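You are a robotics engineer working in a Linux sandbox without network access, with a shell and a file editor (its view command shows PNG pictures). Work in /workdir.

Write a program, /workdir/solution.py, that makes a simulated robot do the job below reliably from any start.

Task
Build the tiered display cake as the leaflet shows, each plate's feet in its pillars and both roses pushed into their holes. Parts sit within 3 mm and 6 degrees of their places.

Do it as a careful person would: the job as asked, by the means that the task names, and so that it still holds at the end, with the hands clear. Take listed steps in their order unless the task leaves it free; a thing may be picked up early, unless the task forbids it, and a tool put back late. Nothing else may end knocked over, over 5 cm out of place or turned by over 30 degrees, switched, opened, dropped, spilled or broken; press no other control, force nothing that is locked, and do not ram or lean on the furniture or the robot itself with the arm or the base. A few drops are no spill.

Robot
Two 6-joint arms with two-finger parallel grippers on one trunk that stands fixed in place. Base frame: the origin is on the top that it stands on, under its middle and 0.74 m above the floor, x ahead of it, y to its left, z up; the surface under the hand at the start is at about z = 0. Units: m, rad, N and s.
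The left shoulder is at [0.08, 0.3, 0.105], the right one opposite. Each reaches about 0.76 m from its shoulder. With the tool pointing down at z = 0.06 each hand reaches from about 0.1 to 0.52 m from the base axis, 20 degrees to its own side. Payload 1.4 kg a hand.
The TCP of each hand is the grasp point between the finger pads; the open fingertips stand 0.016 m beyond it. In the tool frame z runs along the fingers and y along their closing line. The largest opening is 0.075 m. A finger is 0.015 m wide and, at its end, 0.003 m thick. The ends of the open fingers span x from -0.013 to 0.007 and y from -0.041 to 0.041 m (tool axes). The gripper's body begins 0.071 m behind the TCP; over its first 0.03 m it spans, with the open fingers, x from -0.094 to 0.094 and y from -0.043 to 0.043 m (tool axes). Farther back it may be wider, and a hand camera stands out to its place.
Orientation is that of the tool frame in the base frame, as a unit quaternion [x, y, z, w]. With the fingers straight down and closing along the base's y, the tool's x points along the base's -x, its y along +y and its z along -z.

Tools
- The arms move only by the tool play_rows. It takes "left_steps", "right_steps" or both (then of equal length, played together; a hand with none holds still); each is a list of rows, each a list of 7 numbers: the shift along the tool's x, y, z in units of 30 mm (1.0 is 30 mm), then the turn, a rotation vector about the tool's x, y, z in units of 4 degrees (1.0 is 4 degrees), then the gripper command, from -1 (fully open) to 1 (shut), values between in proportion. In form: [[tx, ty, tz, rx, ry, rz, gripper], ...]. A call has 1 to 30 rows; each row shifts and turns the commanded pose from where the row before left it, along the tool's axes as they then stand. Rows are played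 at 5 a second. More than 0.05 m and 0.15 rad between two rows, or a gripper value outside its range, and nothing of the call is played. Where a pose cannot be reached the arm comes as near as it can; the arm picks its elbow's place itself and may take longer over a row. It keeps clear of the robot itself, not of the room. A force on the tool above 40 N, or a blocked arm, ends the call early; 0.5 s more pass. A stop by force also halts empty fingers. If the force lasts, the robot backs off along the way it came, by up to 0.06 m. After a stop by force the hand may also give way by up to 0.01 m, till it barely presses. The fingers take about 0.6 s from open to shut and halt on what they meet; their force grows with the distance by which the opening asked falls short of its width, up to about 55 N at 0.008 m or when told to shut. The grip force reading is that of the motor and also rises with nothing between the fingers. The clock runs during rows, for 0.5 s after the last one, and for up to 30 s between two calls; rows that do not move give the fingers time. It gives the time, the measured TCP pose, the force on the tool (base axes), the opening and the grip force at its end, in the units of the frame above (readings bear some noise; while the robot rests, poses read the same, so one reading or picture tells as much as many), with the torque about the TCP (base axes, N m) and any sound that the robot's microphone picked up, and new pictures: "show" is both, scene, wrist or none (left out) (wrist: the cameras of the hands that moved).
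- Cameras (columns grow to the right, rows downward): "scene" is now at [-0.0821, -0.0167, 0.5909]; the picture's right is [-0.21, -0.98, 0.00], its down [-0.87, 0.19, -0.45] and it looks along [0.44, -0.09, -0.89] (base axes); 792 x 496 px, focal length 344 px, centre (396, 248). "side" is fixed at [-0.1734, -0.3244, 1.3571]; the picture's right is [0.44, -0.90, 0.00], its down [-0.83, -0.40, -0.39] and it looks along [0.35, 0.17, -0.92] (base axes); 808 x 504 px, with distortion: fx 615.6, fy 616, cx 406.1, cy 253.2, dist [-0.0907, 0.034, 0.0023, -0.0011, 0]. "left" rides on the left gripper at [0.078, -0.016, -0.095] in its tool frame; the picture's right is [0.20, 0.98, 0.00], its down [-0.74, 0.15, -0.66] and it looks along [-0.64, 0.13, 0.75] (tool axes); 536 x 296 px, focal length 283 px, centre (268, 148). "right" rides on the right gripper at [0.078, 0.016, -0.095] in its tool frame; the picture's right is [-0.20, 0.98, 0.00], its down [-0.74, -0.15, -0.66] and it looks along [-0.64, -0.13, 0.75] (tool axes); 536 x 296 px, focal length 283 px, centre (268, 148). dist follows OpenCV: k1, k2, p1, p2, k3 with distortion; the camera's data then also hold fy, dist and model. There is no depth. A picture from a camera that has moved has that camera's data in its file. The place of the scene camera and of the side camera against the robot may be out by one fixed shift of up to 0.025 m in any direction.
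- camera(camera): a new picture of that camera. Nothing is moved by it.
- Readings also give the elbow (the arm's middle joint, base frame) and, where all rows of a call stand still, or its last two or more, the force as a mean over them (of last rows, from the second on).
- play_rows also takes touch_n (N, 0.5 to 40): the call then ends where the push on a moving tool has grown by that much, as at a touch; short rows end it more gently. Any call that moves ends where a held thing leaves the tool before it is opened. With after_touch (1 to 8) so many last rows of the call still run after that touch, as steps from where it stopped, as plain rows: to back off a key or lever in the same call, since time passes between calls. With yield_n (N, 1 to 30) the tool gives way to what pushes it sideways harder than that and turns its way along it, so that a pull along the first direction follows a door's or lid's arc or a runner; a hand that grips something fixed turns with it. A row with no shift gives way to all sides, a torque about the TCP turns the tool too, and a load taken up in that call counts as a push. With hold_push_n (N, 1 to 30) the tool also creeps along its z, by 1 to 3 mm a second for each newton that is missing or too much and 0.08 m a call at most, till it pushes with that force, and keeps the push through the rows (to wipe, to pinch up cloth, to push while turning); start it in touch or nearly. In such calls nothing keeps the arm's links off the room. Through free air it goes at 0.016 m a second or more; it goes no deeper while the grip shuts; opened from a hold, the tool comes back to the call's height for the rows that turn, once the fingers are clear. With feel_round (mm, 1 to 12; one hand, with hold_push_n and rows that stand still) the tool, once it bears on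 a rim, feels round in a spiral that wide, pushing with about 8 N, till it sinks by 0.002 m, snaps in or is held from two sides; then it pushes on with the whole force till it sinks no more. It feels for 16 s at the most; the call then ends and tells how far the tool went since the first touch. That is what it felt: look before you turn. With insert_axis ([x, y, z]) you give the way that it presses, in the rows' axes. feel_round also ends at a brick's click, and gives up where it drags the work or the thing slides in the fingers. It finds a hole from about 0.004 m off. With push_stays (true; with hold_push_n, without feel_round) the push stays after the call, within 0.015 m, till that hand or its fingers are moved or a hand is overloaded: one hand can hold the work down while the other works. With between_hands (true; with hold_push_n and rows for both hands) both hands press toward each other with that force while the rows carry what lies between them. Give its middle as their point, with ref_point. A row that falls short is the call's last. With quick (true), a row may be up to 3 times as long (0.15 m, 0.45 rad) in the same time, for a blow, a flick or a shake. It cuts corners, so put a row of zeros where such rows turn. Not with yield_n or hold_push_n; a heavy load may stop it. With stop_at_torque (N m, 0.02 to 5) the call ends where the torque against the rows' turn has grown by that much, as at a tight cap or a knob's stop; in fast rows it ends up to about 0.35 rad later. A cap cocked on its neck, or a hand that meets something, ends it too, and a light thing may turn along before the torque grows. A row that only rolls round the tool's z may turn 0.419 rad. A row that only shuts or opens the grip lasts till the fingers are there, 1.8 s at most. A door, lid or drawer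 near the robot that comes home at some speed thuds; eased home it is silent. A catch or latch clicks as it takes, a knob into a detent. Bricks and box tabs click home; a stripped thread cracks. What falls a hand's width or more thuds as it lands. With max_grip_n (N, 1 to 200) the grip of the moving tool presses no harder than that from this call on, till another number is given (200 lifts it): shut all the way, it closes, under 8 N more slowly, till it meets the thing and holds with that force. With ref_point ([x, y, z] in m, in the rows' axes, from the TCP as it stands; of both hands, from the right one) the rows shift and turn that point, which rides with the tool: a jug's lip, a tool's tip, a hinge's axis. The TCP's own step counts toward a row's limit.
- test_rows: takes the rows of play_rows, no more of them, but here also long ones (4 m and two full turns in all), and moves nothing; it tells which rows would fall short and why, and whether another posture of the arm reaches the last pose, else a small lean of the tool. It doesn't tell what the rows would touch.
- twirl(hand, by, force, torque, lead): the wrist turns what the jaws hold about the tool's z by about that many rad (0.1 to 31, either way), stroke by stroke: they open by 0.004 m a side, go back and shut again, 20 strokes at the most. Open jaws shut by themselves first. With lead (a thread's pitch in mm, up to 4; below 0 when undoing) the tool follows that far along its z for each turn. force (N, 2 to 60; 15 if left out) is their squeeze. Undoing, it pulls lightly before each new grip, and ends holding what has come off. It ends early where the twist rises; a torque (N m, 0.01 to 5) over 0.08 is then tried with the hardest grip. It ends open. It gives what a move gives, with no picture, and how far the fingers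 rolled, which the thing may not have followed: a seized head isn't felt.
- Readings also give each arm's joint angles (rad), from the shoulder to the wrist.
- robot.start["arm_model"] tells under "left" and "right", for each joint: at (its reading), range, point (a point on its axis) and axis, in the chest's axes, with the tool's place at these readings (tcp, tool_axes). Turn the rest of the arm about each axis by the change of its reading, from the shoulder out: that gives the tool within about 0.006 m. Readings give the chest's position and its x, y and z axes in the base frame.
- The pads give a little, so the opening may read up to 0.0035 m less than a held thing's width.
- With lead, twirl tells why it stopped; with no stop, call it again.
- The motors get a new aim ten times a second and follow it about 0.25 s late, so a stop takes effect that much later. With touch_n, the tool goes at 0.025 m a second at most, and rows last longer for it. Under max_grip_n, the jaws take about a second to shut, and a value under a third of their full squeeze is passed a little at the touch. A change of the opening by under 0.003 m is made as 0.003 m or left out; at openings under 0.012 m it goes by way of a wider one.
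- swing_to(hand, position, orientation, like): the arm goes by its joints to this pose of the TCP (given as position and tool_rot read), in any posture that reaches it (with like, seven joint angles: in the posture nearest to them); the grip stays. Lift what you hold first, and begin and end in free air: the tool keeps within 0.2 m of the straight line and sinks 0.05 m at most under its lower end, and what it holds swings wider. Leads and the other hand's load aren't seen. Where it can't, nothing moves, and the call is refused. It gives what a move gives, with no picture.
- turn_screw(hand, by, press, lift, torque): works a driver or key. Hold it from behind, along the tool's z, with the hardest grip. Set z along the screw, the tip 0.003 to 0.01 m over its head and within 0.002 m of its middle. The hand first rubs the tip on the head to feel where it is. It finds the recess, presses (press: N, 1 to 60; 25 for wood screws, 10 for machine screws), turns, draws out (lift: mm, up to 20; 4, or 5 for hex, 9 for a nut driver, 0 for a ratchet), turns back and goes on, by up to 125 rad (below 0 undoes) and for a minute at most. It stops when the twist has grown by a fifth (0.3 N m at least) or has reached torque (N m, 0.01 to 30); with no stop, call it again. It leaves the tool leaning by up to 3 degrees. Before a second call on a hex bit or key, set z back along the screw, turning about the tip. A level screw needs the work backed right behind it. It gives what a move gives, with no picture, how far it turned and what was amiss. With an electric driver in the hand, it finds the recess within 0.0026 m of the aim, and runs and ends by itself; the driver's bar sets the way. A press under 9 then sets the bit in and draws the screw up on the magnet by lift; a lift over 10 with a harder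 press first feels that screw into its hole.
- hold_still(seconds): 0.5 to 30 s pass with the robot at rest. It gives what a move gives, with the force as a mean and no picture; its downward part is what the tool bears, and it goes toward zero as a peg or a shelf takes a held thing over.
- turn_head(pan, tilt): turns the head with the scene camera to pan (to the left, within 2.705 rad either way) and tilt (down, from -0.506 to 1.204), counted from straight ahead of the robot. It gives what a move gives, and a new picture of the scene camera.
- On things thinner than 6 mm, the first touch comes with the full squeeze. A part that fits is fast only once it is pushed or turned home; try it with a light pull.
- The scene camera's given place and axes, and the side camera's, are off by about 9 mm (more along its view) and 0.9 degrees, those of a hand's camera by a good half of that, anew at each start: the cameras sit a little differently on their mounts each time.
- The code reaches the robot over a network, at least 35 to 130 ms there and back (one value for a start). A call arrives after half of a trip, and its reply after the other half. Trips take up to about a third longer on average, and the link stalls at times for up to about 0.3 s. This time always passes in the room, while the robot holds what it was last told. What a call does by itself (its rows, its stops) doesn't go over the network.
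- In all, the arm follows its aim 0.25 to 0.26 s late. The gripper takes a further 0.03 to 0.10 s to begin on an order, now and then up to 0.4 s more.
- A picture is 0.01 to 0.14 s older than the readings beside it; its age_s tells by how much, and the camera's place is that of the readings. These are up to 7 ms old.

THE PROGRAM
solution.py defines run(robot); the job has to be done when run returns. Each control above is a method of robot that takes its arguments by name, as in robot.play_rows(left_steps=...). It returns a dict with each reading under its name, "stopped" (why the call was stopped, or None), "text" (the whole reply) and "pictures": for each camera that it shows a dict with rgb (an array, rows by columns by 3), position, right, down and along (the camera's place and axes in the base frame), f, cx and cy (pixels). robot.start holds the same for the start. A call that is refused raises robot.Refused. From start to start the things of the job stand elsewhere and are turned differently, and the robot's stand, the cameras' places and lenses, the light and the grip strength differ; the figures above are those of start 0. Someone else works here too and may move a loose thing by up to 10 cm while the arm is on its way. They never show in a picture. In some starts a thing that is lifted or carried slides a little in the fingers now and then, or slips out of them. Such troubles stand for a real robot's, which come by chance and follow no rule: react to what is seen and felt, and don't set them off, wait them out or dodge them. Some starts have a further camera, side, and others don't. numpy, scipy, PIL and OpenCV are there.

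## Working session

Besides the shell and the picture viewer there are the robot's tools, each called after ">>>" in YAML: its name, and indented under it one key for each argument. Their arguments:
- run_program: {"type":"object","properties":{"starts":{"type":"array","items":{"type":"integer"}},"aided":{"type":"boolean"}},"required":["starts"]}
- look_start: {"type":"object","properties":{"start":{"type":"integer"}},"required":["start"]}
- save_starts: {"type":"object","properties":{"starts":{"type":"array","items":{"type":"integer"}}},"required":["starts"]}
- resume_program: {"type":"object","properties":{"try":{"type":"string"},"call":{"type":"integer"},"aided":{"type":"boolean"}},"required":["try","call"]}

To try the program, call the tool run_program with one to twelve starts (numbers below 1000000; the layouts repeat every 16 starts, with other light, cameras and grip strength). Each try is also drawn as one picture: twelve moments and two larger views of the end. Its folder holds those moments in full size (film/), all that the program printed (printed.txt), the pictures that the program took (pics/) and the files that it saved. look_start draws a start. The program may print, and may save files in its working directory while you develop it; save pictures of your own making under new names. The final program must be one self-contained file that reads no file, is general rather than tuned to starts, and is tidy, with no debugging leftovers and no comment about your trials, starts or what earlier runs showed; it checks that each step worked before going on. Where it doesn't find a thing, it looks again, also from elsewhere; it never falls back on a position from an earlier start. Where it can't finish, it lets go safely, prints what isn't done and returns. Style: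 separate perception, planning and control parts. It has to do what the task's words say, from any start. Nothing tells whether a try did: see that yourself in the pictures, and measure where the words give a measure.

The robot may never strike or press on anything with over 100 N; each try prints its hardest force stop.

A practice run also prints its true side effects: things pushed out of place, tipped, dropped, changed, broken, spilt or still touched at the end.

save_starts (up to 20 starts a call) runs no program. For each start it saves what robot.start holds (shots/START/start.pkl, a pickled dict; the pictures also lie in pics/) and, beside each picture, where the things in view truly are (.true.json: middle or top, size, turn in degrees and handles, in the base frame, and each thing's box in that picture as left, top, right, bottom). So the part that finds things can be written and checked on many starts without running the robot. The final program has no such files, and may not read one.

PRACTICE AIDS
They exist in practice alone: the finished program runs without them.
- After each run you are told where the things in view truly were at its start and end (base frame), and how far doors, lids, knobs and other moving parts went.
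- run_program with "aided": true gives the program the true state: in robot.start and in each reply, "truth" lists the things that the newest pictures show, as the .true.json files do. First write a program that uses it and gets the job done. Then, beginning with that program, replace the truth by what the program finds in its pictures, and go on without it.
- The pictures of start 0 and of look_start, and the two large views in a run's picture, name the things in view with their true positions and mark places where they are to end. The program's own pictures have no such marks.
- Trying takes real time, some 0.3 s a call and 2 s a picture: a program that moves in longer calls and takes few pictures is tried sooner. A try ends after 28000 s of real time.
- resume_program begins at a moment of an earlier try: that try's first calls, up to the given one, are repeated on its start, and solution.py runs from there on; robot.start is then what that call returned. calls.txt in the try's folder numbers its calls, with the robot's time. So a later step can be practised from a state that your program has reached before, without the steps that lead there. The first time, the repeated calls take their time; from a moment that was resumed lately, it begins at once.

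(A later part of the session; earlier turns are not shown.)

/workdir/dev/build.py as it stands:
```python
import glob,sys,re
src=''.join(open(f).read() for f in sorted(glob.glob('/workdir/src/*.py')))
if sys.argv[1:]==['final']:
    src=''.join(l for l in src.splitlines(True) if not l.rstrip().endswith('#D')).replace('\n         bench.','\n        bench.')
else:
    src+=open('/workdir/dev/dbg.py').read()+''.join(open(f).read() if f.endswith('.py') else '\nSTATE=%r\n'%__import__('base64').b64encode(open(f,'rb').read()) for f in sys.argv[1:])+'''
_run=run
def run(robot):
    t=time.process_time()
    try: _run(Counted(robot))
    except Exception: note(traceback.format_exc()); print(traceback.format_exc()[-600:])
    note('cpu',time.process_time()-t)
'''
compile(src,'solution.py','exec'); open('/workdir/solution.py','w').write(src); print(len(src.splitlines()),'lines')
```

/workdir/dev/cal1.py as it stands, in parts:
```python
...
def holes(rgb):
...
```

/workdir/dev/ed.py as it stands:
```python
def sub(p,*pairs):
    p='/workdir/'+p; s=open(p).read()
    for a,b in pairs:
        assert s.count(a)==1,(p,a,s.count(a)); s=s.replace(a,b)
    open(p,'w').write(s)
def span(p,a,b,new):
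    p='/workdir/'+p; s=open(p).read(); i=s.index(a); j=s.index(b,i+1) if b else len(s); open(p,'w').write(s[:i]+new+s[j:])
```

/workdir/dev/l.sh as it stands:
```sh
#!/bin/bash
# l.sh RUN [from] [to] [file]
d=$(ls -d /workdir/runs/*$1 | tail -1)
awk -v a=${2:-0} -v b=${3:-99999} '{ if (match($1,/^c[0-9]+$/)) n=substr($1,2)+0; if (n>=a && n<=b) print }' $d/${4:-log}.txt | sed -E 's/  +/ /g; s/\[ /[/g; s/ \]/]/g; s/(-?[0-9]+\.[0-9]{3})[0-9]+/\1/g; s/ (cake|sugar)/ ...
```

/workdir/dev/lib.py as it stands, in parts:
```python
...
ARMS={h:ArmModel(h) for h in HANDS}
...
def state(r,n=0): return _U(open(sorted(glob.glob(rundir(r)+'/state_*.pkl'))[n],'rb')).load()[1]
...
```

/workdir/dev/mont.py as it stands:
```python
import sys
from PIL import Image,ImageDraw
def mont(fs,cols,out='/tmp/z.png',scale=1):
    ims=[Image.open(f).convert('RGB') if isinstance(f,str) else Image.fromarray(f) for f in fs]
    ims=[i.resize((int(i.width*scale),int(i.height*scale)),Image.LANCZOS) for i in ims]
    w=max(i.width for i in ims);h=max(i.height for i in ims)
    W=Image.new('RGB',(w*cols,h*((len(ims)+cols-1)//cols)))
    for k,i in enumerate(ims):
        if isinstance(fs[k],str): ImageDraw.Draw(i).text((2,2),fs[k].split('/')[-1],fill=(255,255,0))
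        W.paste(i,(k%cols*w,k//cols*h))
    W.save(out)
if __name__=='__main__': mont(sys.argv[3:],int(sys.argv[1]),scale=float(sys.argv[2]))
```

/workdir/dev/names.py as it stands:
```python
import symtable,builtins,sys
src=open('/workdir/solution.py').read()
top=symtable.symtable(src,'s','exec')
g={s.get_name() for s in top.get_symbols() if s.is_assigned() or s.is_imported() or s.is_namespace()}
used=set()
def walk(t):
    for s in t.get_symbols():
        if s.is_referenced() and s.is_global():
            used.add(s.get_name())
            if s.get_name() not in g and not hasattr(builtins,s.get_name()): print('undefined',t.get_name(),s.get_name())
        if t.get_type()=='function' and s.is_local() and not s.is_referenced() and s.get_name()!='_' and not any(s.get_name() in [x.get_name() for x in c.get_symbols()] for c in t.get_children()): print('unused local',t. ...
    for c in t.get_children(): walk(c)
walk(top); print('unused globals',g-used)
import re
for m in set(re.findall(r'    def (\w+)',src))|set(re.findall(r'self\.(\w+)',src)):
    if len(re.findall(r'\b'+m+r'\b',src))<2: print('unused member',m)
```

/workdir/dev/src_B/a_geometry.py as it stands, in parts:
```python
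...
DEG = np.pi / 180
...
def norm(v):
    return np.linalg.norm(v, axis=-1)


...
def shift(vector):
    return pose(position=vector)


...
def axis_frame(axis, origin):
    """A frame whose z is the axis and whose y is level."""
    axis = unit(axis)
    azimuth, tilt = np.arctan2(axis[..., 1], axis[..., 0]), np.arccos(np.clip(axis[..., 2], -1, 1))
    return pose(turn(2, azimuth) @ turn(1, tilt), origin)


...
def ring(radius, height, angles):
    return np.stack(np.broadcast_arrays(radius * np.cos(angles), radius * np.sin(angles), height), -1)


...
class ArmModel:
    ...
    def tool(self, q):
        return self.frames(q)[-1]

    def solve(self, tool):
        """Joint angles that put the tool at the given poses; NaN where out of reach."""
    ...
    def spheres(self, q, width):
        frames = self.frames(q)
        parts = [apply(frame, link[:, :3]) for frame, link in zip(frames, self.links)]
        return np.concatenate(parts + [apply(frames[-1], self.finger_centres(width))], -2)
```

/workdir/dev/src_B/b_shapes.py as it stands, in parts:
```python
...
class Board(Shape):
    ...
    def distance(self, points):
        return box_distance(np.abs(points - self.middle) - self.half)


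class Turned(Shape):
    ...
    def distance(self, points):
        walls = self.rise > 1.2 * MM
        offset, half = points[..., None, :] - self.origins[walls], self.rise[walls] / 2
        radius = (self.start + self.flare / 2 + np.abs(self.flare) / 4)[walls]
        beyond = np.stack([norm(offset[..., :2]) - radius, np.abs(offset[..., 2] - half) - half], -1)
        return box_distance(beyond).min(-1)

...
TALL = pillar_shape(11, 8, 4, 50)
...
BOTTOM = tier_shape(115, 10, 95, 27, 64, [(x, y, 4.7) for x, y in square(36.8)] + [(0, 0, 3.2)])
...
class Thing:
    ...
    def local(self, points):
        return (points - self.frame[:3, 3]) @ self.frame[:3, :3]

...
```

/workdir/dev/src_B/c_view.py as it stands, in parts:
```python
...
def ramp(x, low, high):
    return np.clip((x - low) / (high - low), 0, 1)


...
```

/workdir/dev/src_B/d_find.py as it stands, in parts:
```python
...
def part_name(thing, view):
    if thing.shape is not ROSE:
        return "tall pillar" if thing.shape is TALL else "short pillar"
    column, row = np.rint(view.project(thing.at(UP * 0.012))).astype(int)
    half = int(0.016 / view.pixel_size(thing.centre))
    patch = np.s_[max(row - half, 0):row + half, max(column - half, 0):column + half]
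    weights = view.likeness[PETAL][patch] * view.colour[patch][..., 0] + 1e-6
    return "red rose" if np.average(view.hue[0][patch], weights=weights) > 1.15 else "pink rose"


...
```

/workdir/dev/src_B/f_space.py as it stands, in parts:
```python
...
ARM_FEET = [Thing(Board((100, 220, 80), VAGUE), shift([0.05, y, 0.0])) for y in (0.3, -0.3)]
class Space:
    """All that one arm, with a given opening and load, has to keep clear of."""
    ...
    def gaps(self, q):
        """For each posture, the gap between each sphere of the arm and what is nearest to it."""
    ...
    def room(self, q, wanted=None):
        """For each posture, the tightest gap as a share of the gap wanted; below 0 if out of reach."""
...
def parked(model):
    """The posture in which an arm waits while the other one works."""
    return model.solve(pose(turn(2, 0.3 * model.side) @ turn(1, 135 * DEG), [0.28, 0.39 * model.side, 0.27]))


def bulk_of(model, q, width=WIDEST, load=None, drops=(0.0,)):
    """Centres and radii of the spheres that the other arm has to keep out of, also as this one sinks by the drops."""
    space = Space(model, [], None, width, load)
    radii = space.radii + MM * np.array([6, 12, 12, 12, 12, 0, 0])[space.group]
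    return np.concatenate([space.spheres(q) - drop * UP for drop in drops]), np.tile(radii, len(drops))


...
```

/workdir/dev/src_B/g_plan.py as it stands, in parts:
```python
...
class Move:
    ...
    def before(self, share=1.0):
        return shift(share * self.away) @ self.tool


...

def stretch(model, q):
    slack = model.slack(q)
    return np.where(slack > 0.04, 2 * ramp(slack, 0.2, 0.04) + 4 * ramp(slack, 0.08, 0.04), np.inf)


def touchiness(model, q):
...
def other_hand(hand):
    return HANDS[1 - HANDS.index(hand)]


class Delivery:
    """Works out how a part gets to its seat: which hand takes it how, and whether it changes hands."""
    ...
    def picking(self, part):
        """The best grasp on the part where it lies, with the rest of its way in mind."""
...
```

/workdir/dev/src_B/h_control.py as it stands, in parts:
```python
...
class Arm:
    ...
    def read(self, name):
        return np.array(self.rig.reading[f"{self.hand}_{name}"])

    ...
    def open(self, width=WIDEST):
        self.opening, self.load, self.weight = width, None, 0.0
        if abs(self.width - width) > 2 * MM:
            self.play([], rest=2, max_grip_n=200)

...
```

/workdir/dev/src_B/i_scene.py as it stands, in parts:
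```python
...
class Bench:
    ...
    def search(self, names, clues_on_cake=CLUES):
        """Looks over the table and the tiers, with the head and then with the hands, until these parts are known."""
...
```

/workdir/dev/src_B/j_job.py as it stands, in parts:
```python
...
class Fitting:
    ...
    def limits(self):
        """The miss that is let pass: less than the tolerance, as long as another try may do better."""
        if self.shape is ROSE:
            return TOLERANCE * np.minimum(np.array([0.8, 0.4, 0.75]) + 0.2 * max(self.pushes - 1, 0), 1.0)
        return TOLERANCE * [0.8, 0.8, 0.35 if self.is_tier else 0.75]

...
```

```bash
cd /workdir && cat > /tmp/or.py <<'E'
exec(open('/workdir/dev/lib.py').read())
import re
O=pickle.load(open('/workdir/runs/045_start2/oracle.pkl','rb'))
rows=[]
for hand,Q,text,oq in O:
    m=re.search(r'\(row (\d+): the arm would meet ([a-z\' ]+)',text)
    if not m or int(m[1])<10: continue
    k=int(m[1]); q=(Q[k]+Q[k-1])/2; M=ARMS[hand]
    sp=Space(M,[],bulk_of(ARMS[other_hand(hand)],oq),.033); c=sp.spheres(q)
    f=ARM_FEET[0].shape.distance(ARM_FEET[0].local(c))-sp.radii; f[sp.group<3]=1
    g=sp.gaps(q)[0]; n=f.argmin(); j=(g/sp.WANTED[sp.group]).argmin()
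    rows.append((hand,m[2][4:9],f[n]*1e3,sp.group[n],c[n],sp.room(q)[0],sp.group[j],c[j],M.tool(q)[:3,3],q))
pickle.dump(rows,open('/tmp/rows.pkl','wb'))
for key in sorted({r[:2] for r in rows}):
    R=[r for r in rows if r[:2]==key]; print(key,len(R),'room pct',np.percentile([r[5] for r in R],[0,10,50,90,100]))
    for r in sorted(R,key=lambda r:r[4][1])[::max(1,len(R)//26)]: print('   foot gap %5.1f grp %d at %s | room %.2f grp %d at %s tcp %s'%r[2:9])
E
python3 /tmp/or.py
```

```text
('left', 'robot') 169 room pct [-9.    -1.969 -0.971  0.034  0.527]
   foot gap  -3.6 grp 5 at [0.102 0.183 0.082] | room -0.72 grp 5 at [0.102 0.183 0.082] tcp [0.146 0.241 0.026]
   foot gap  -5.0 grp 5 at [0.098 0.193 0.069] | room -0.99 grp 5 at [0.098 0.193 0.069] tcp [0.12  0.199 0.059]
   foot gap  -8.0 grp 5 at [0.09  0.196 0.02 ] | room -1.59 grp 5 at [0.09  0.196 0.02 ] tcp [0.104 0.211 0.026]
   foot gap -10.1 grp 5 at [0.094 0.199 0.07 ] | room -2.02 grp 5 at [0.094 0.199 0.07 ] tcp [0.128 0.211 0.056]
   foot gap   7.2 grp 5 at [0.109 0.205 0.025] | room -0.69 grp 4 at [0.125 0.265 0.09 ] tcp [0.13  0.207 0.029]
   foot gap   1.4 grp 5 at [0.103 0.21  0.056] | room 0.07 grp 5 at [0.103 0.21  0.056] tcp [0.111 0.191 0.061]
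   foot gap  -9.0 grp 5 at [0.092 0.22  0.015] | room -1.80 grp 5 at [0.092 0.22  0.015] tcp [0.097 0.199 0.025]
   foot gap  13.1 grp 5 at [0.116 0.226 0.066] | room -1.32 grp 4 at [0.089 0.269 0.192] tcp [0.135 0.228 0.064]
   foot gap   6.2 grp 5 at [0.108 0.229 0.04 ] | room -0.19 grp 4 at [0.116 0.24  0.188] tcp [0.121 0.245 0.05 ]
   foot gap  11.0 grp 5 at [0.113 0.238 0.048] | room 0.53 grp 5 at [0.125 0.248 0.115] tcp [0.12  0.22  0.056]
   foot gap  20.5 grp 5 at [0.122 0.25  0.045] | room 0.14 grp 5 at [0.135 0.266 0.111] tcp [0.137 0.237 0.053]
   foot gap  28.1 grp 5 at [0.13  0.26  0.015] | room -0.89 grp 4 at [0.135 0.271 0.164] tcp [0.144 0.275 0.026]
   foot gap   1.2 grp 5 at [0.103 0.282 0.046] | room -1.96 grp 5 at [0.122 0.3   0.075] tcp [0.123 0.274 0.055]
   foot gap  11.5 grp 5 at [0.113 0.29  0.041] | room -1.14 grp 5 at [0.122 0.314 0.07 ] tcp [0.135 0.292 0.05 ]
   foot gap   6.5 grp 5 at [0.108 0.311 0.027] | room -1.54 grp 5 at [0.126 0.335 0.09 ] tcp [0.126 0.301 0.034]
   foot gap   2.1 grp 5 at [0.104 0.317 0.036] | room -0.53 grp 5 at [0.104 0.317 0.036] tcp [0.126 0.32  0.042]
   foot gap  28.1 grp 5 at [0.132 0.325 0.083] | room 0.05 grp 5 at [0.133 0.331 0.096] tcp [0.151 0.314 0.059]
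   foot gap  55.1 grp 4 at [0.128 0.342 0.147] | room 0.01 grp 4 at [0.128 0.342 0.147] tcp [0.173 0.373 0.02 ]
   foot gap  12.4 grp 5 at [0.114 0.357 0.057] | room -1.37 grp 4 at [0.099 0.31  0.193] tcp [0.133 0.35  0.064]
   foot gap   1.3 grp 5 at [0.105 0.364 0.083] | room -1.63 grp 4 at [0.09  0.284 0.173] tcp [0.124 0.354 0.058]
   foot gap   2.2 grp 5 at [0.104 0.369 0.054] | room -1.21 grp 4 at [0.137 0.32  0.191] tcp [0.126 0.372 0.06 ]
   foot gap   2.5 grp 5 at [0.104 0.375 0.042] | room -0.53 grp 4 at [0.121 0.357 0.185] tcp [0.125 0.371 0.046]
   foot gap   0.7 grp 5 at [0.102 0.384 0.03 ] | room -0.11 grp 4 at [0.114 0.359 0.115] tcp [0.12  0.393 0.038]
   foot gap  -5.6 grp 5 at [0.096 0.391 0.048] | room -1.13 grp 5 at [0.096 0.391 0.048] tcp [0.113 0.405 0.056]
   foot gap  -9.0 grp 5 at [0.094 0.395 0.07 ] | room -1.81 grp 5 at [0.094 0.395 0.07 ] tcp [0.123 0.395 0.053]
   foot gap -10.8 grp 5 at [0.092 0.4   0.059] | room -2.16 grp 5 at [0.092 0.4   0.059] tcp [0.105 0.414 0.057]
   foot gap  -6.2 grp 5 at [0.098 0.402 0.066] | room -1.24 grp 5 at [0.098 0.402 0.066] tcp [0.125 0.376 0.056]
   foot gap  -5.3 grp 5 at [0.075 0.406 0.021] | room -1.06 grp 5 at [0.075 0.406 0.021] tcp [0.094 0.411 0.028]
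   foot gap  29.3 grp 5 at [0.132 0.434 0.077] | room -0.96 grp 4 at [0.114 0.343 0.129] tcp [0.153 0.416 0.018]
('right', 'other') 31 room pct [-2.199 -1.874 -1.554 -1.138 -0.793]
   foot gap  21.9 grp 5 at [0.119 0.176 0.028] | room -1.81 grp 4 at [0.081 0.255 0.149] tcp [0.134 0.188 0.037]
   foot gap   9.3 grp 5 at [0.12  0.186 0.084] | room -1.28 grp 5 at [0.119 0.259 0.122] tcp [0.147 0.212 0.031]
   foot gap  -2.0 grp 5 at [0.105 0.189 0.07 ] | room -1.80 grp 5 at [0.125 0.264 0.107] tcp [0.129 0.188 0.032]
   foot gap   3.1 grp 5 at [0.114 0.195 0.077] | room -1.87 grp 5 at [0.127 0.269 0.11 ] tcp [0.145 0.212 0.022]
   foot gap   0.2 grp 5 at [0.104 0.202 0.086] | room -1.65 grp 5 at [0.121 0.26  0.115] tcp [0.146 0.192 0.038]
   foot gap  -0.5 grp 5 at [0.11  0.205 0.081] | room -1.84 grp 5 at [0.132 0.279 0.111] tcp [0.142 0.216 0.025]
   foot gap   8.9 grp 5 at [0.117 0.207 0.09 ] | room -1.18 grp 5 at [0.111 0.245 0.102] tcp [0.148 0.188 0.021]
   foot gap  13.7 grp 4 at [0.126 0.21  0.087] | room -1.83 grp 5 at [0.131 0.283 0.12 ] tcp [0.157 0.253 0.021]
   foot gap  -0.3 grp 5 at [0.104 0.216 0.085] | room -2.20 grp 5 at [0.121 0.27  0.122] tcp [0.137 0.217 0.03 ]
   foot gap  14.3 grp 5 at [0.125 0.22  0.081] | room -1.00 grp 5 at [0.125 0.267 0.089] tcp [0.146 0.272 0.048]
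   foot gap  12.9 grp 5 at [0.124 0.221 0.074] | room -1.75 grp 5 at [0.138 0.297 0.103] tcp [0.155 0.235 0.018]
   foot gap  16.0 grp 5 at [0.127 0.222 0.081] | room -1.23 grp 5 at [0.125 0.269 0.089] tcp [0.145 0.275 0.048]
   foot gap   5.6 grp 5 at [0.108 0.223 0.09 ] | room -0.79 grp 5 at [0.119 0.259 0.116] tcp [0.137 0.236 0.059]
   foot gap   5.8 grp 5 at [0.117 0.223 0.076] | room -1.42 grp 5 at [0.134 0.275 0.106] tcp [0.151 0.24  0.023]
   foot gap  11.0 grp 5 at [0.116 0.223 0.08 ] | room -0.94 grp 5 at [0.115 0.257 0.119] tcp [0.137 0.238 0.062]
   foot gap  11.0 grp 5 at [0.118 0.232 0.083] | room -1.45 grp 5 at [0.12  0.264 0.101] tcp [0.141 0.262 0.059]
   foot gap  12.2 grp 5 at [0.119 0.233 0.093] | room -1.55 grp 5 at [0.129 0.279 0.099] tcp [0.15  0.279 0.058]
   foot gap   8.4 grp 5 at [0.115 0.24  0.084] | room -1.21 grp 5 at [0.129 0.274 0.112] tcp [0.145 0.252 0.054]
   foot gap  25.5 grp 5 at [0.136 0.244 0.082] | room -1.14 grp 5 at [0.134 0.289 0.125] tcp [0.162 0.286 0.038]
   foot gap   5.0 grp 5 at [0.109 0.247 0.083] | room -1.84 grp 5 at [0.091 0.256 0.141] tcp [0.133 0.252 0.043]
   foot gap  16.4 grp 5 at [0.119 0.249 0.08 ] | room -1.54 grp 5 at [0.103 0.268 0.153] tcp [0.143 0.245 0.057]
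   foot gap  12.1 grp 5 at [0.118 0.25  0.085] | room -1.84 grp 5 at [0.107 0.255 0.127] tcp [0.139 0.263 0.026]
   foot gap   5.9 grp 5 at [0.11  0.255 0.08 ] | room -1.46 grp 5 at [0.11  0.251 0.098] tcp [0.129 0.264 0.039]
   foot gap  37.2 grp 5 at [0.144 0.255 0.1  ] | room -1.56 grp 5 at [0.135 0.29  0.119] tcp [0.173 0.251 0.028]
   foot gap  13.3 grp 5 at [0.118 0.257 0.077] | room -1.55 grp 5 at [0.108 0.262 0.138] tcp [0.139 0.261 0.036]
   foot gap  30.5 grp 5 at [0.141 0.272 0.082] | room -1.83 grp 5 at [0.136 0.298 0.114] tcp [0.16  0.32  0.042]
   foot gap  29.1 grp 5 at [0.138 0.282 0.092] | room -2.12 grp 5 at [0.135 0.294 0.108] tcp [0.154 0.333 0.054]
   foot gap  15.3 grp 5 at [0.117 0.285 0.05 ] | room -2.03 grp 5 at [0.122 0.276 0.082] tcp [0.139 0.285 0.056]
   foot gap  30.6 grp 5 at [0.133 0.328 0.067] | room -1.66 grp 5 at [0.135 0.309 0.103] tcp [0.154 0.326 0.056]
   foot gap  29.2 grp 5 at [0.131 0.348 0.057] | room -1.32 grp 5 at [0.139 0.296 0.113] tcp [0.152 0.341 0.063]
   foot gap  24.6 grp 5 at [0.126 0.35  0.046] | room -1.51 grp 5 at [0.136 0.309 0.12 ] tcp [0.148 0.346 0.052]
('right', 'robot') 58 room pct [-3.114 -2.01  -1.236  0.049  0.261]
   foot gap  -7.2 grp 5 at [0.088 0.19  0.079] | room -1.44 grp 5 at [0.088 0.19  0.079] tcp [0.11  0.18  0.038]
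   foot gap  -3.5 grp 5 at [0.091 0.192 0.038] | room -0.71 grp 5 at [0.091 0.192 0.038] tcp [0.108 0.203 0.049]
   foot gap  -4.2 grp 5 at [0.088 0.193 0.025] | room -0.84 grp 5 at [0.088 0.193 0.025] tcp [0.109 0.19  0.034]
   foot gap  -4.5 grp 5 at [0.092 0.193 0.046] | room -0.91 grp 5 at [0.092 0.193 0.046] tcp [0.111 0.203 0.055]
   foot gap  -6.8 grp 5 at [0.1   0.195 0.064] | room -1.35 grp 5 at [0.1   0.195 0.064] tcp [0.124 0.195 0.016]
   foot gap  -6.7 grp 4 at [0.105 0.195 0.084] | room -0.56 grp 4 at [0.105 0.195 0.084] tcp [0.154 0.229 0.025]
   foot gap -10.6 grp 5 at [0.095 0.195 0.08 ] | room -2.13 grp 5 at [0.095 0.195 0.08 ] tcp [0.125 0.186 0.023]
   foot gap  -9.4 grp 5 at [0.095 0.196 0.068] | room -1.88 grp 5 at [0.095 0.196 0.068] tcp [0.116 0.189 0.026]
   foot gap  -7.9 grp 5 at [0.094 0.196 0.049] | room -1.57 grp 5 at [0.094 0.196 0.049] tcp [0.102 0.18  0.064]
   foot gap  -4.0 grp 5 at [0.099 0.197 0.054] | room -0.80 grp 5 at [0.099 0.197 0.054] tcp [0.119 0.197 0.043]
   foot gap  -9.7 grp 5 at [0.093 0.198 0.052] | room -1.94 grp 5 at [0.093 0.198 0.052] tcp [0.109 0.185 0.041]
   foot gap  -7.8 grp 5 at [0.095 0.199 0.079] | room -1.56 grp 5 at [0.095 0.199 0.079] tcp [0.122 0.199 0.021]
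   foot gap  -5.3 grp 5 at [0.099 0.2   0.082] | room -1.07 grp 5 at [0.099 0.2   0.082] tcp [0.122 0.19  0.034]
   foot gap  -7.2 grp 5 at [0.097 0.203 0.071] | room -1.43 grp 5 at [0.097 0.203 0.071] tcp [0.12  0.184 0.035]
   foot gap  -2.9 grp 5 at [0.099 0.204 0.036] | room -0.59 grp 5 at [0.099 0.204 0.036] tcp [0.119 0.211 0.043]
   foot gap  -3.0 grp 5 at [0.104 0.208 0.072] | room -0.61 grp 5 at [0.104 0.208 0.072] tcp [0.133 0.227 0.043]
   foot gap  -3.6 grp 5 at [0.098 0.21  0.029] | room -0.72 grp 5 at [0.098 0.21  0.029] tcp [0.115 0.222 0.039]
   foot gap  -8.1 grp 5 at [0.09  0.211 0.076] | room -1.61 grp 5 at [0.09  0.211 0.076] tcp [0.118 0.207 0.06 ]
   foot gap  -1.0 grp 5 at [0.102 0.213 0.086] | room -0.19 grp 5 at [0.102 0.213 0.086] tcp [0.128 0.219 0.027]
   foot gap   1.7 grp 5 at [0.109 0.214 0.077] | room 0.09 grp 5 at [0.109 0.214 0.077] tcp [0.132 0.223 0.017]
   foot gap  -7.2 grp 5 at [0.095 0.216 0.015] | room -1.44 grp 5 at [0.095 0.216 0.015] tcp [0.093 0.196 0.021]
   foot gap  -6.0 grp 5 at [0.105 0.219 0.075] | room -1.20 grp 5 at [0.105 0.219 0.075] tcp [0.149 0.241 0.032]
   foot gap  -5.6 grp 5 at [0.099 0.221 0.072] | room -1.12 grp 5 at [0.099 0.221 0.072] tcp [0.125 0.232 0.057]
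   foot gap -12.0 grp 5 at [0.09  0.222 0.016] | room -2.40 grp 5 at [0.09  0.222 0.016] tcp [0.093 0.201 0.02 ]
   foot gap   1.9 grp 5 at [0.104 0.223 0.083] | room 0.10 grp 5 at [0.104 0.223 0.083] tcp [0.126 0.216 0.059]
   foot gap  -6.4 grp 5 at [0.098 0.232 0.076] | room -1.27 grp 5 at [0.098 0.232 0.076] tcp [0.126 0.233 0.059]
   foot gap  -0.2 grp 5 at [0.106 0.234 0.083] | room -1.05 grp 5 at [0.095 0.242 0.125] tcp [0.129 0.243 0.024]
   foot gap   0.5 grp 5 at [0.103 0.24  0.069] | room -1.27 grp 5 at [0.085 0.248 0.159] tcp [0.124 0.245 0.06 ]
   foot gap  -0.5 grp 5 at [0.103 0.244 0.083] | room -1.33 grp 5 at [0.092 0.255 0.142] tcp [0.126 0.242 0.042]
```

```bash
cd /workdir && python3 - <<'E'
exec(open('/workdir/dev/ed.py').read())
sub('src/g_plan.py',('''def stretch(model, q):
    slack = model.slack(q)
    return np.where(slack > 0.04, 2 * ramp(slack, 0.2, 0.04) + 4 * ramp(slack, 0.08, 0.04), np.inf)
''','''def stretch(model, q):
    """A cost for postures near the arm's limits. It grows each time that one like them proves blocked."""
    slack, blocked = model.slack(q), sum(ramp(norm(q - posture), 0.25, 0.0) for posture in model.shunned)
    return np.where(slack > 0.04, 2 * ramp(slack, 0.2, 0.04) + 4 * ramp(slack, 0.08, 0.04) + 6 * blocked, np.inf)
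'''))
E
cat > /tmp/foot.py <<'E'
exec(open('/workdir/dev/lib.py').read())
b=state('044_start66',4)
part0=[p for p in b.loose if p.name=='tall pillar'][0]
things=[t for t in b.things if t.name!='tall pillar' or t in b.seated]
M={a.hand:a.model for a in b.rig.arms}
for m in M.values(): m.shunned.clear()
sf=lambda hand,width,load=None: Space(M[hand],things,bulk_of(M[other_hand(hand)],parked(M[other_hand(hand)])),width,load)
for x,y,z,az in [(.1339,.3194,.03,130),(.1326,.3188,.0287,116),(.1326,.3181,.0302,134),(.1326,.3198,.0278,117),(.1327,.3186,.0303,133),(.133,.3185,.0291,118)]:
  part=replace(part0,frame=axis_frame(ring(np.sin(1*DEG),1,az*DEG),[x,y,z])@shift(-TALL.middle))
  m=Delivery(TALL,b.tiers[BOTTOM].frame@shift(BOTTOM.holes[1]),sf).picking(part)
  if not m: print('none'); continue
  q=M[m.hand].solve(m.before(.4)); print(m.hand,round(m.cost,1),m.tool[:3,2],np.degrees(q).round()); M[m.hand].shunned.append(q)
E
python3 /tmp/foot.py
python3 - <<'E'
import glob,json,cv2,numpy as np,sys
sys.path.insert(0,'/workdir/dev'); from mont import mont
ims=[]
for s in range(16):
    f=glob.glob(f'/workdir/shots/{s}/pics/*scene.true.json')[0]; t=[t for t in json.load(open(f))['things'] if t['name']=='leaflet'][0]
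    key=[k for k in t if 'box' in k][0]; l,u,r,d=map(int,t[key]); im=cv2.imread(f.replace('.true.json','.png'))[...,::-1]
    ims.append(cv2.resize(im[max(u,0):d,max(l,0):r],(400,210),interpolation=cv2.INTER_CUBIC))
mont(ims,4)
E
```

```text
left 10.9 [-0.126 -0.763 -0.634] [ 62.  18. 133.  78. -15. -11.]
left 16.2 [-0.307 -0.71  -0.634] [ 51.  20. 131.  79. -12.  -9.]
left 21.0 [-0.203 -0.744 -0.636] [ 57.  18. 132.  78. -13. -10.]
left 23.9 [-0.412 -0.652 -0.636] [ 45.  21. 129.  80. -10.  -7.]
left 25.3 [-0.086 -0.768 -0.634] [ 64.  17. 134.  77. -15. -12.]
left 29.0 [-0.282 -0.72  -0.634] [ 52.  18. 132.  79. -13. -10.]
```

View /tmp/z.png

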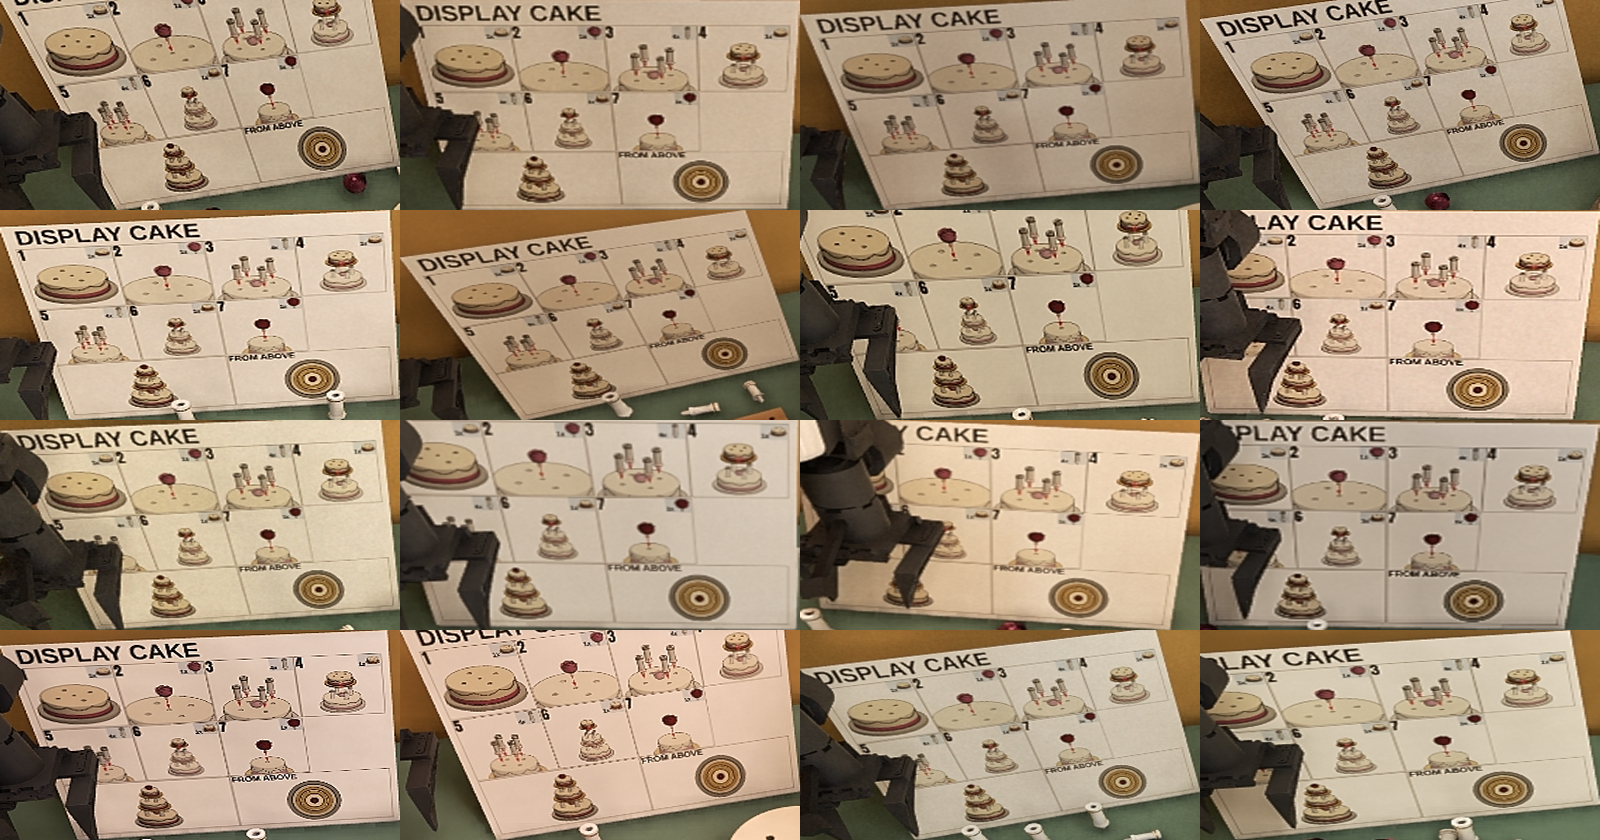

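```bash
cd /workdir && python3 dev/build.py runs/044_start66/state_0258.pkl
```

```text
2484 lines
```

>>> resume_program:
  try: "044_start66"
  call: 258

```text
start 66: the program ran to its end; ended at 1402 s after 423 calls; force stops 0; side effects: none; picture: runs/046_start66/film.png
truly, at the start (base frame, m): middle cake tier middle [0.29, -0.4, 0.063], turned -90.0 degrees; top cake tier middle [0.455, -0.405, 0.06], turned -90.0 degrees; tall pillar middle [0.427, 0.274, 0.032], turned 166.0 degrees; short pillar middle [0.373, 0.348, 0.009], turned 136.0 degrees; tall pillar middle [0.205, 0.271, 0.032], turned -3.0 degrees; short pillar middle [0.216, 0.025, 0.009], turned 177.0 degrees; tall pillar middle [0.16, 0.255, 0.032], turned -165.0 degrees; short pillar middle [0.415, 0.007, 0.009], turned 106.0 degrees; tall pillar middle [0.134, 0.32, 0.032], turned 35.0 degrees; short pillar middle [0.162, 0.054, 0.009], turned -145.0 degrees; pink sugar rose middle [0.491, -0.228, 0.019], turned 61.0 degrees; red sugar rose middle [0.136, -0.089, 0.019], turned 153.0 degrees; bottom cake tier middle [0.31, -0.15, 0.032], turned -90.0 degrees; leaflet middle [0.604, 0.053, 0.133], turned -90.0 degrees
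truly, at the end (base frame, m): middle cake tier middle [0.309, -0.151, 0.135], turned -90.0 degrees; top cake tier middle [0.31, -0.15, 0.22], turned -89.0 degrees; tall pillar middle [0.347, -0.187, 0.083], turned 84.0 degrees; short pillar middle [0.332, -0.172, 0.176], turned 93.0 degrees; tall pillar middle [0.346, -0.113, 0.083], turned -1.0 degrees; short pillar middle [0.287, -0.128, 0.176], turned 100.0 degrees; tall pillar middle [0.273, -0.187, 0.083], turned -164.0 degrees; short pillar middle [0.331, -0.128, 0.176], turned -10.0 degrees; tall pillar middle [0.273, -0.114, 0.083], turned 24.0 degrees; short pillar middle [0.288, -0.173, 0.176], turned 151.0 degrees; pink sugar rose middle [0.31, -0.15, 0.07], turned 111.0 degrees; red sugar rose middle [0.31, -0.15, 0.25], turned 91.0 degrees; bottom cake tier middle [0.31, -0.15, 0.032], turned -90.0 degrees
tall pillar: the left hand cannot get to it
tall pillar: the left hand cannot get to it
short pillar: it is no longer where it was
```

```bash
cd /workdir && W=200 dev/l.sh 046_start66 258 335 | grep -E "pick|SETBACK|!!|closing|gripped|check"; python3 dev/build.py final && python3 dev/names.py | grep -E "undefined|unused (globals|member)"; awk 'length>120' solution.py | wc -l; grep -n -E "note\(|true_near|#D|truth|open\(['\"]|pickle|traceback" solution.py; tail -22 solution.py
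```

```text
c258 checkpoint 4 tall pillar 
c265 pick left 9.57 .033 [-.209 -.743 -.635] [.766 . -.642 -.019 -. .021] 
c276 !! play_rows None [left hand out of reach, approached as far as the arm can: row 3 (row 3: the arm would meet the robot's body; short by .005 m and .0 rad)] 
c277 SETBACK the left hand cannot get to it 
c283 pick left 17.4 .033 [-.184 -.750 -.634] [.766 . -.642 -.019 . .021] 
c290 !! play_rows None [left hand out of reach, approached as far as the arm can: row 2 (row 2: the arm would meet the robot's body; short by .005 m and .0 rad)] 
c291 SETBACK the left hand cannot get to it 
c297 pick left 20.3 .033 [-.391 -.663 -.638] [.766 . -.642 -.019 . .021] 
c303 closing [.431 .092 .069 -.103 .234 .160] 
c304 gripped .016 
c332 check <tall pillar [.272 -.113 .082] tilt 3.0 az 34 s .68> [1.415 -.153 3.005] None [.66 .7] #19 #20
c332 checkpoint 5 middle tier 
c335 pick right 7.26 .026 [.982 .177 -.053] [-. .998 -.052 .074 -.002 .000] 
2387 lines
unused globals {'run'}
0
                return bench.build_in(placed)
        self.last_known, self.released, self.fallen = bench.remember(seen, placed), False, True
        raise Setback("it does not sit in its place")


def run(robot):
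    bench, fittings, done = Bench(Rig(robot)), [], 0
    try:
        bench.explore()
        bench.search([step.name for step in LEAFLET_STEPS if step.shape not in STANDS])
        fittings = [Fitting(bench, number) for number in range(len(LEAFLET_STEPS))]
        while done < len(fittings):
            done += 1 if fittings[done].carry_out() else -1
    except bench.rig.mishaps as failure:
        print(f"Giving up: {failure}. Not in place: {', '.join(step.name for step in LEAFLET_STEPS[done:])}.")
    for arm in sorted(bench.rig.arms, key=lambda arm: not arm.holds):
        with suppress(*bench.rig.mishaps):
            if arm.load:
                fittings[done].recover()
            if arm.holds:
                fittings[done].set_down(arm)
            bench.park(arm)
```

```bash
cd /workdir && cat src/c_view.py; sed -n 58,112p src/e_calibrate.py
```

```text
# ======================================================================================
# Perception
# ======================================================================================

def ramp(x, low, high):
    return np.clip((x - low) / (high - low), 0, 1)


class Bulk:
    """The robot's own body as something that blocks the view."""

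    def __init__(self, postures):
        """postures: an (ArmModel, joints, finger opening) for each arm."""
        self.centres = np.concatenate([arm.spheres(q, width)[arm.round] for arm, q, width in postures])
        self.radii = np.concatenate([arm.radii[arm.round] for arm, _, _ in postures])
        self.hands = [(inverse(arm.tool(q)), arm.hand_solids(width)) for arm, q, width in postures]

    def hides(self, eye, points):
        rays, towards = unit(points - eye), self.centres - eye
        along = rays @ towards.T
        hidden = (((towards ** 2).sum(1) - along ** 2 < self.radii ** 2) & (along > 1.5 * self.radii)
                  & (along < norm(points - eye)[:, None])).any(1)
        for back, solids in self.hands:
            speed = np.einsum("spk,nk->nsp", solids[..., :3], (points - eye) @ back[:3, :3].T) + 1e-12
            crossing = (solids[..., 3] - solids[..., :3] @ apply(back, eye[None])[0]) / speed
            enter, leave = np.where(speed < 0, crossing, 0).max(2), np.where(speed > 0, crossing, 1).min(2)
            hidden |= (enter < leave).any(1)
        return hidden


class View:
    """One picture, the camera that took it, and how like each material its pixels are."""

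    def __init__(self, picture, frame, bulk, balance=(0.0, 0.0)):
        self.rgb, self.frame, self.bulk, self.balance = picture["rgb"], frame, bulk, balance
        self.focal = picture["f"]
        self.middle = np.array([picture["cx"], picture["cy"]]) - 0.5
        self.size = np.array(self.rgb.shape[1::-1])
        self.slack = 0.02 * MM

    def placed(self, frame, slack=0.02 * MM):
        """The same picture from a corrected camera pose; slack is how far it may still misplace things."""
        view = copy(self)
        view.frame, view.slack = frame, slack
        return view

    def doubted(self, slack=1 * MM):
        return self.placed(self.frame, slack)

    @property
    def eye(self):
        return self.frame[:3, 3]

    def project(self, points):
        local = (points - self.eye) @ self.frame[:3, :3]
        return self.focal * local[..., :2] / np.maximum(local[..., 2:], 1e-3) + self.middle

    def rays(self, pixels):
        flat = (np.asarray(pixels, float) - self.middle) / self.focal
        return unit(np.concatenate([flat, np.ones_like(flat[..., :1])], -1)) @ self.frame[:3, :3].T

    def on_level(self, pixels, height):
        rays = self.rays(pixels)
        return self.eye + rays * (height - self.eye[2]) / np.minimum(rays[..., 2:], -1e-3)

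    def pixel_size(self, point):
        return max((point - self.eye) @ self.frame[:3, 2], 0.02) / self.focal

    def shows(self, points, things=(), border=4):
        """Which points are in the picture and hidden by neither the robot nor the things."""
        pixels = self.project(points)
        seen = ((pixels > border) & (pixels < self.size - 1 - border)).all(1) & ~self.bulk.hides(self.eye, points)
        rays, distance = unit(points - self.eye), norm(points - self.eye)
        for thing in things:
            near = seen & (norm(np.cross(thing.centre - self.eye, rays)) < thing.shape.reach)
            if near.any():
                seen[near] = thing.cast(self.eye, rays[near])[0] > distance[near] - 1 * MM
        return seen

    @cached_property
    def colour(self):
        return cv2.GaussianBlur(self.rgb.astype(np.float32), (0, 0), 0.7)

    @cached_property
    def hue(self):
        """Tint (green to red, the same in light and shade) and warmth (blue to yellow)."""
        red, green, blue = np.log(self.colour + 4).transpose(2, 0, 1)
        return red - 1.5 * green + 0.5 * blue - self.balance[0], green - blue - self.balance[1]

    def table_balance(self):
        """This camera's colour cast, judged by the table top, which fills most of a view."""
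        tint, warmth = self.hue
        table = (warmth < 0.42) & (self.colour[..., 1] > 50)
        table &= tint < np.percentile(tint[table], 20) + 0.07
        return float(np.median(tint[table])) + 0.22, float(np.median(warmth[table])) - 0.26

    @cached_property
    def contrast(self):
        """Brightness and two colour differences, weighted so that colour edges count too."""
        return cv2.transform(self.colour, np.array([[0.33, 0.34, 0.33], [2.0, -3.0, 1.0], [0.4, 0.4, -0.8]]))

    @cached_property
    def likeness(self):
        tint, warmth = self.hue
        light = self.colour.max(2)
        around = cv2.blur(cv2.dilate(light, np.ones((21, 21), np.uint8)), (9, 9))
        maps = np.zeros((VAGUE,) + light.shape, np.float32)
        untinted = ramp(tint, -0.15, -0.07) * ramp(tint, 0.26, 0.14) * ramp(light, 35, 75)
        maps[PALE] = np.maximum(untinted * ramp(warmth, 0.56, 0.4), ramp(self.colour.min(2), 175, 205))
        maps[CREAM] = np.maximum(maps[CREAM], untinted * ramp(warmth, 0.7, 0.5))
        maps[[GOLD, RIM]] = ramp(warmth, 0.33, 0.52) * ramp(tint, 0.25, 0.1) * ramp(light, 25, 55)
        maps[[RIBBON, PETAL]] = ramp(tint, 0.15, 0.38) * ramp(warmth - 0.5 * tint, 0.4, 0.2)
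        maps[DARK] = ramp(light / (around + 1), 0.8, 0.5)
        maps[WOOD] = ramp(warmth, 0.35, 0.5) * ramp(tint, 0.0, 0.08)
        maps[LEAF] = (1 - maps[PETAL]) * (1 - maps[WHITE])
        maps[SHADE] = 0.7
        return maps

    def like(self, materials, pixels):
        column, row = np.moveaxis(np.clip(np.rint(pixels).astype(int), 0, self.size - 1), -1, 0)
        return self.likeness[materials, row, column]


class Outline:
    """The edges that a thing should show in a view."""

    def __init__(self, thing, view, others=(), spacing=3.0):
        size = view.pixel_size(thing.centre)
        points, across, before, beyond = thing.shape.edges(thing.local(view.eye), spacing * size)
        points, across = apply(thing.frame, points), across @ thing.frame[:3, :3].T
        seen = view.shows(points, others)
        self.view, self.share = view, seen.sum() / max(len(seen), 1)
        self.points, self.before, self.beyond = points[seen], before[seen], beyond[seen]
        self.pixels = view.project(self.points)
        self.ragged = (self.before == PETAL) & (self.beyond == OPEN)
        self.stands_out = np.ones(len(self.points))
        rays, pale = unit(self.points - view.eye), np.isin(self.before, PALE)
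        for other in others:
            ahead = pale & (norm(np.cross(other.centre - view.eye, rays)) < other.shape.reach)
            if ahead.any():
                self.stands_out[ahead] *= ~np.isin(other.cast(view.eye, rays[ahead])[1], PALE)
        self.normals = unit(across[seen] @ view.frame[:3, :2])

    def agreement(self, pixels, step=1.6):
        """How well the colours on both sides suit each edge, were it at these pixels."""
        aside, before, beyond = step * self.normals[:, None], self.before[:, None], self.beyond[:, None]
        outside = self.view.like(np.where(beyond == OPEN, before, beyond), pixels + aside)
        return (self.view.like(before, pixels - aside)
                * np.where(beyond == OPEN, 1 - 0.7 * outside * self.stands_out[:, None], outside))

    def best_shift(self, reach, stride=2):
        """The shift in the picture at which the colours agree best, and how well they do."""
        steps = stride * np.arange(-(reach // stride), reach // stride + 1)
        shifts = np.c_[tuple(grid(steps, steps))]
        scores = self.agreement(self.pixels[:, None] + shifts, max(1.6, stride)).mean(0)
        best = np.argmax(scores - 0.02 * (norm(shifts) / reach) ** 2)
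        return shifts[best], scores[best]

    def measure(self, reach):
        """For each edge, how far along its normal the picture has it, and how plainly."""
        offsets = np.arange(-reach - 1, reach + 1.01, 0.5)
        pixels = self.pixels[:, None] + offsets[:, None] * self.normals[:, None]
        along = (self.normals[:, ::-1] * [1, -1])[:, None]
        colours = sum(cv2.remap(self.view.contrast, (pixels + side * along).astype(np.float32), None,
                                cv2.INTER_CUBIC, borderMode=cv2.BORDER_REPLICATE) for side in (-0.7, 0.7)) / 2
        slope = norm(np.gradient(colours, 0.5, axis=1))
        left, middle, right = slope[:, :-2], slope[:, 1:-1], slope[:, 2:]
        plain = middle ** 2 / (middle ** 2 + 7.0 ** 2) * (0.1 + 0.9 * self.agreement(pixels[:, 1:-1]))
        plain *= (middle >= left) & (middle > right)
        pick = np.arange(len(plain)), np.argmax(
            plain * middle ** 0.25 * np.exp(-0.5 * (offsets[1:-1] / reach) ** 2), 1)
        fine = np.clip((right - left)[pick] / (2 * (2 * middle - left - right)[pick] + 1e-6), -1, 1)
        return offsets[1:-1][pick[1]] + 0.5 * fine, plain[pick]


def near(frame, metres, radians, axes=np.eye(3)):
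    """A belief that a pose is about this one, give or take so much along and about the axes."""
    spread = np.r_[np.broadcast_to(metres, 3), np.broadcast_to(radians, 3)]
    return lambda other: (gap(frame, other).reshape(2, 3) @ axes).ravel() / spread


def slide(thing, view, reach, others=(), normal=UP):
    """The thing moved within a plane, by up to reach, to where its colours agree best."""
    outline = Outline(thing, view, others, spacing=5)
    if len(outline.points) < 8:
        return replace(thing, score=0.0)
    pixels = max(int(reach / view.pixel_size(thing.centre)), 2)
    moved, score = outline.best_shift(pixels, max(pixels // 12, 1 + (pixels > 4)))
    ray = view.rays(view.project(thing.centre) + moved)
    centre = view.eye + ray * ((thing.centre - view.eye) @ normal) / (ray @ normal)
    return replace(thing, frame=shift(centre - thing.centre) @ thing.frame, score=score)


def fit(thing, views, belief, others=(), reaches=(6, 4, 2.5, 2)):
    """Refines a thing's pose until its edges lie on those in the views.

    belief gives the scaled errors of a pose by what was known before. Each view may have faults: a shift,
    a widened outline and a wrong scale. The result's score tells how plainly the views show the thing there.
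    """
    frame, faults = thing.frame, np.zeros((len(views), 4))
    firmness = 1 / np.ravel([[view.slack / view.pixel_size(thing.centre)] * 2 + [0.1, 0.1 * MM / thing.shape.reach]
                             for view in views])
    for reach in reaches:
        rows, misses, plainness, spreads = [np.zeros((0, 6 + faults.size))], [[]], [[]], [[]]
        outlines = [Outline(replace(thing, frame=frame), view, others) for view in views]
        counts = [len(outline.points) for outline in outlines]
        for n, (view, outline) in enumerate(zip(views, outlines)):
            if not counts[n]:
                continue
            by_faults = np.zeros((len(outline.points),) + faults.shape)
            by_faults[:, n] = np.c_[outline.normals, outline.beyond == OPEN,
                                    ((outline.pixels - outline.pixels.mean(0)) * outline.normals).sum(1)]
            outline.pixels = outline.pixels + (by_faults[:, n] @ faults[n])[:, None] * outline.normals
            local = (outline.points - view.eye) @ view.frame[:3, :3]
            slope = np.c_[outline.normals, -(outline.normals * local[:, :2]).sum(1) / local[:, 2]]
            slope = view.focal * slope / local[:, 2:] @ view.frame[:3, :3].T
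            rows.append(np.c_[slope, np.cross(outline.points - frame[:3, 3], slope), by_faults.reshape(len(slope), -1)])
            miss, plain = outline.measure(reach)
            misses.append(miss)
            plainness.append(plain)
            spreads.append(0.7 + outline.ragged * 1.5 * MM / view.pixel_size(thing.centre))
        rows, misses, plainness, spreads = (np.concatenate(x) for x in (rows, misses, plainness, spreads))
        if len(rows) < 12:
            return replace(thing, score=0.0, marks=[np.zeros(0)] * len(views))
        doubt = belief(frame)
        doubt_rows = np.array([belief(nudge(frame, d)) - doubt for d in 1e-5 * np.eye(6)]).T / 1e-5
        known = np.diag(np.r_[np.ones(6), firmness ** 2])
        known[:6, :6] += doubt_rows.T @ doubt_rows
        pull = -np.r_[doubt_rows.T @ doubt, firmness ** 2 * faults.ravel()]
        left = misses
        for scale in reach * np.array([0.7, 0.4, 0.3]):
            weights = plainness / (1 + (left / scale) ** 2) / spreads ** 2
            information = rows.T @ (weights[:, None] * rows) + known
            step = np.linalg.solve(information, rows.T @ (weights * misses) + pull)
            left = misses - rows @ step
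        frame, faults = nudge(frame, step[:6]), faults + step[6:].reshape(faults.shape)
    marks = plainness * np.exp(-0.5 * (left / 1.2) ** 2)
    return replace(thing, frame=frame, score=float(marks.mean()), marks=np.split(marks, np.cumsum(counts)[:-1]),
                   covariance=np.linalg.inv(information)[:6, :6])
    return np.array(tips)


class Calibration:
    """Finds the errors of each arm's readings and camera mount from its pictures of the tiers, which stand level."""

    SPREAD = np.r_[[20 * MM] * 3, DEG * np.array([0.4, 1.5, 0.4, 0.3, 0.6, 0.3, 3, 2, 2]),
                   [5 * MM] * 3, [0.5 * DEG] * 3, [0.4] * 3]

    def __init__(self, models, homes):
        """homes: for each arm, a read pose at which the read position is nearly true."""
        self.models, self.homes, self.mounts = models, homes, [model.mount for model in models]
        self.reset()

    def reset(self):
        self.first_guesses, self.marks, self.tips = {}, {}, {}
        self.sightings = {model: [] for model in self.models}
        self.values = np.zeros(len(self.models) * len(self.SPREAD))
        self.errors(self.values)

    def mark(self, tier):
        self.first_guesses[tier.shape] = self.marks[tier.shape] = tier
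        self.values = np.r_[self.values, 0, 0, 0]

    def add(self, model, read_pose, lag, view, tier):
        to_camera = np.kron(np.eye(2), view.frame[:3, :3].T)
        covariance = to_camera @ tier.covariance @ to_camera.T + np.diag(np.repeat([0.4 * MM, 0.1 * DEG], 3) ** 2)
        self.sightings[model].append(
            (read_pose, lag, tier.shape, inverse(view.frame) @ tier.frame,
             np.linalg.inv(np.linalg.cholesky(covariance))))

    def errors(self, values):
        """Applies the values to the models, and tells how badly they then explain what was seen."""
        of_arms, of_marks = np.split(values, [len(self.models) * len(self.SPREAD)])
        for tier, (x, y, yaw) in zip(self.first_guesses.values(), 0.03 * of_marks.reshape(-1, 3)):
            self.marks[tier.shape] = replace(tier, frame=nudge(tier.frame, np.r_[x, y, 0, 0, 0, yaw]))
        errors = []
        for model, home, mount, x in zip(self.models, self.homes, self.mounts,
                                         of_arms.reshape(len(self.models), -1) * self.SPREAD):
            model.skew, model.mount = nudge(home, x[:6]) @ inverse(home), nudge(mount, x[12:18])
            model.offsets, model.softness = x[6:12], 1 + x[18:]
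            errors.append(gap(home, model.tool(model.true_joints(model.motors(home))))[:3] / (2 * MM))
            if self.sightings[model]:
                read_poses, lags, shapes, seen, scale = map(np.array, zip(*self.sightings[model]))
                cameras = model.tool(model.true_joints(np.nan_to_num(model.motors(read_poses)) + lags)) @ model.mount
                expected = inverse(cameras) @ np.array([self.marks[shape].frame for shape in shapes])
                errors += list(np.einsum("nij,nj->ni", scale, gap(seen, expected)))
            if model in self.tips:
                view, width, pixels = self.tips[model]
                errors += list((view.placed(model.mount).project(model.fingertips(width)) - pixels) / 0.7)
        return np.r_[values, 3 * np.arcsinh(np.concatenate(errors) / 3)]

    def solve(self):
        self.values = least_squares(self.errors, self.values, ftol=1e-3).x
        return float(np.sqrt(np.mean(self.errors(self.values)[len(self.values):] ** 2)))
```

```bash
cd /workdir && cp solution.py dev/final_B.py && md5sum solution.py
```

```text
b26d8803253ec1802cb2e0c60fd5e429  solution.py
```

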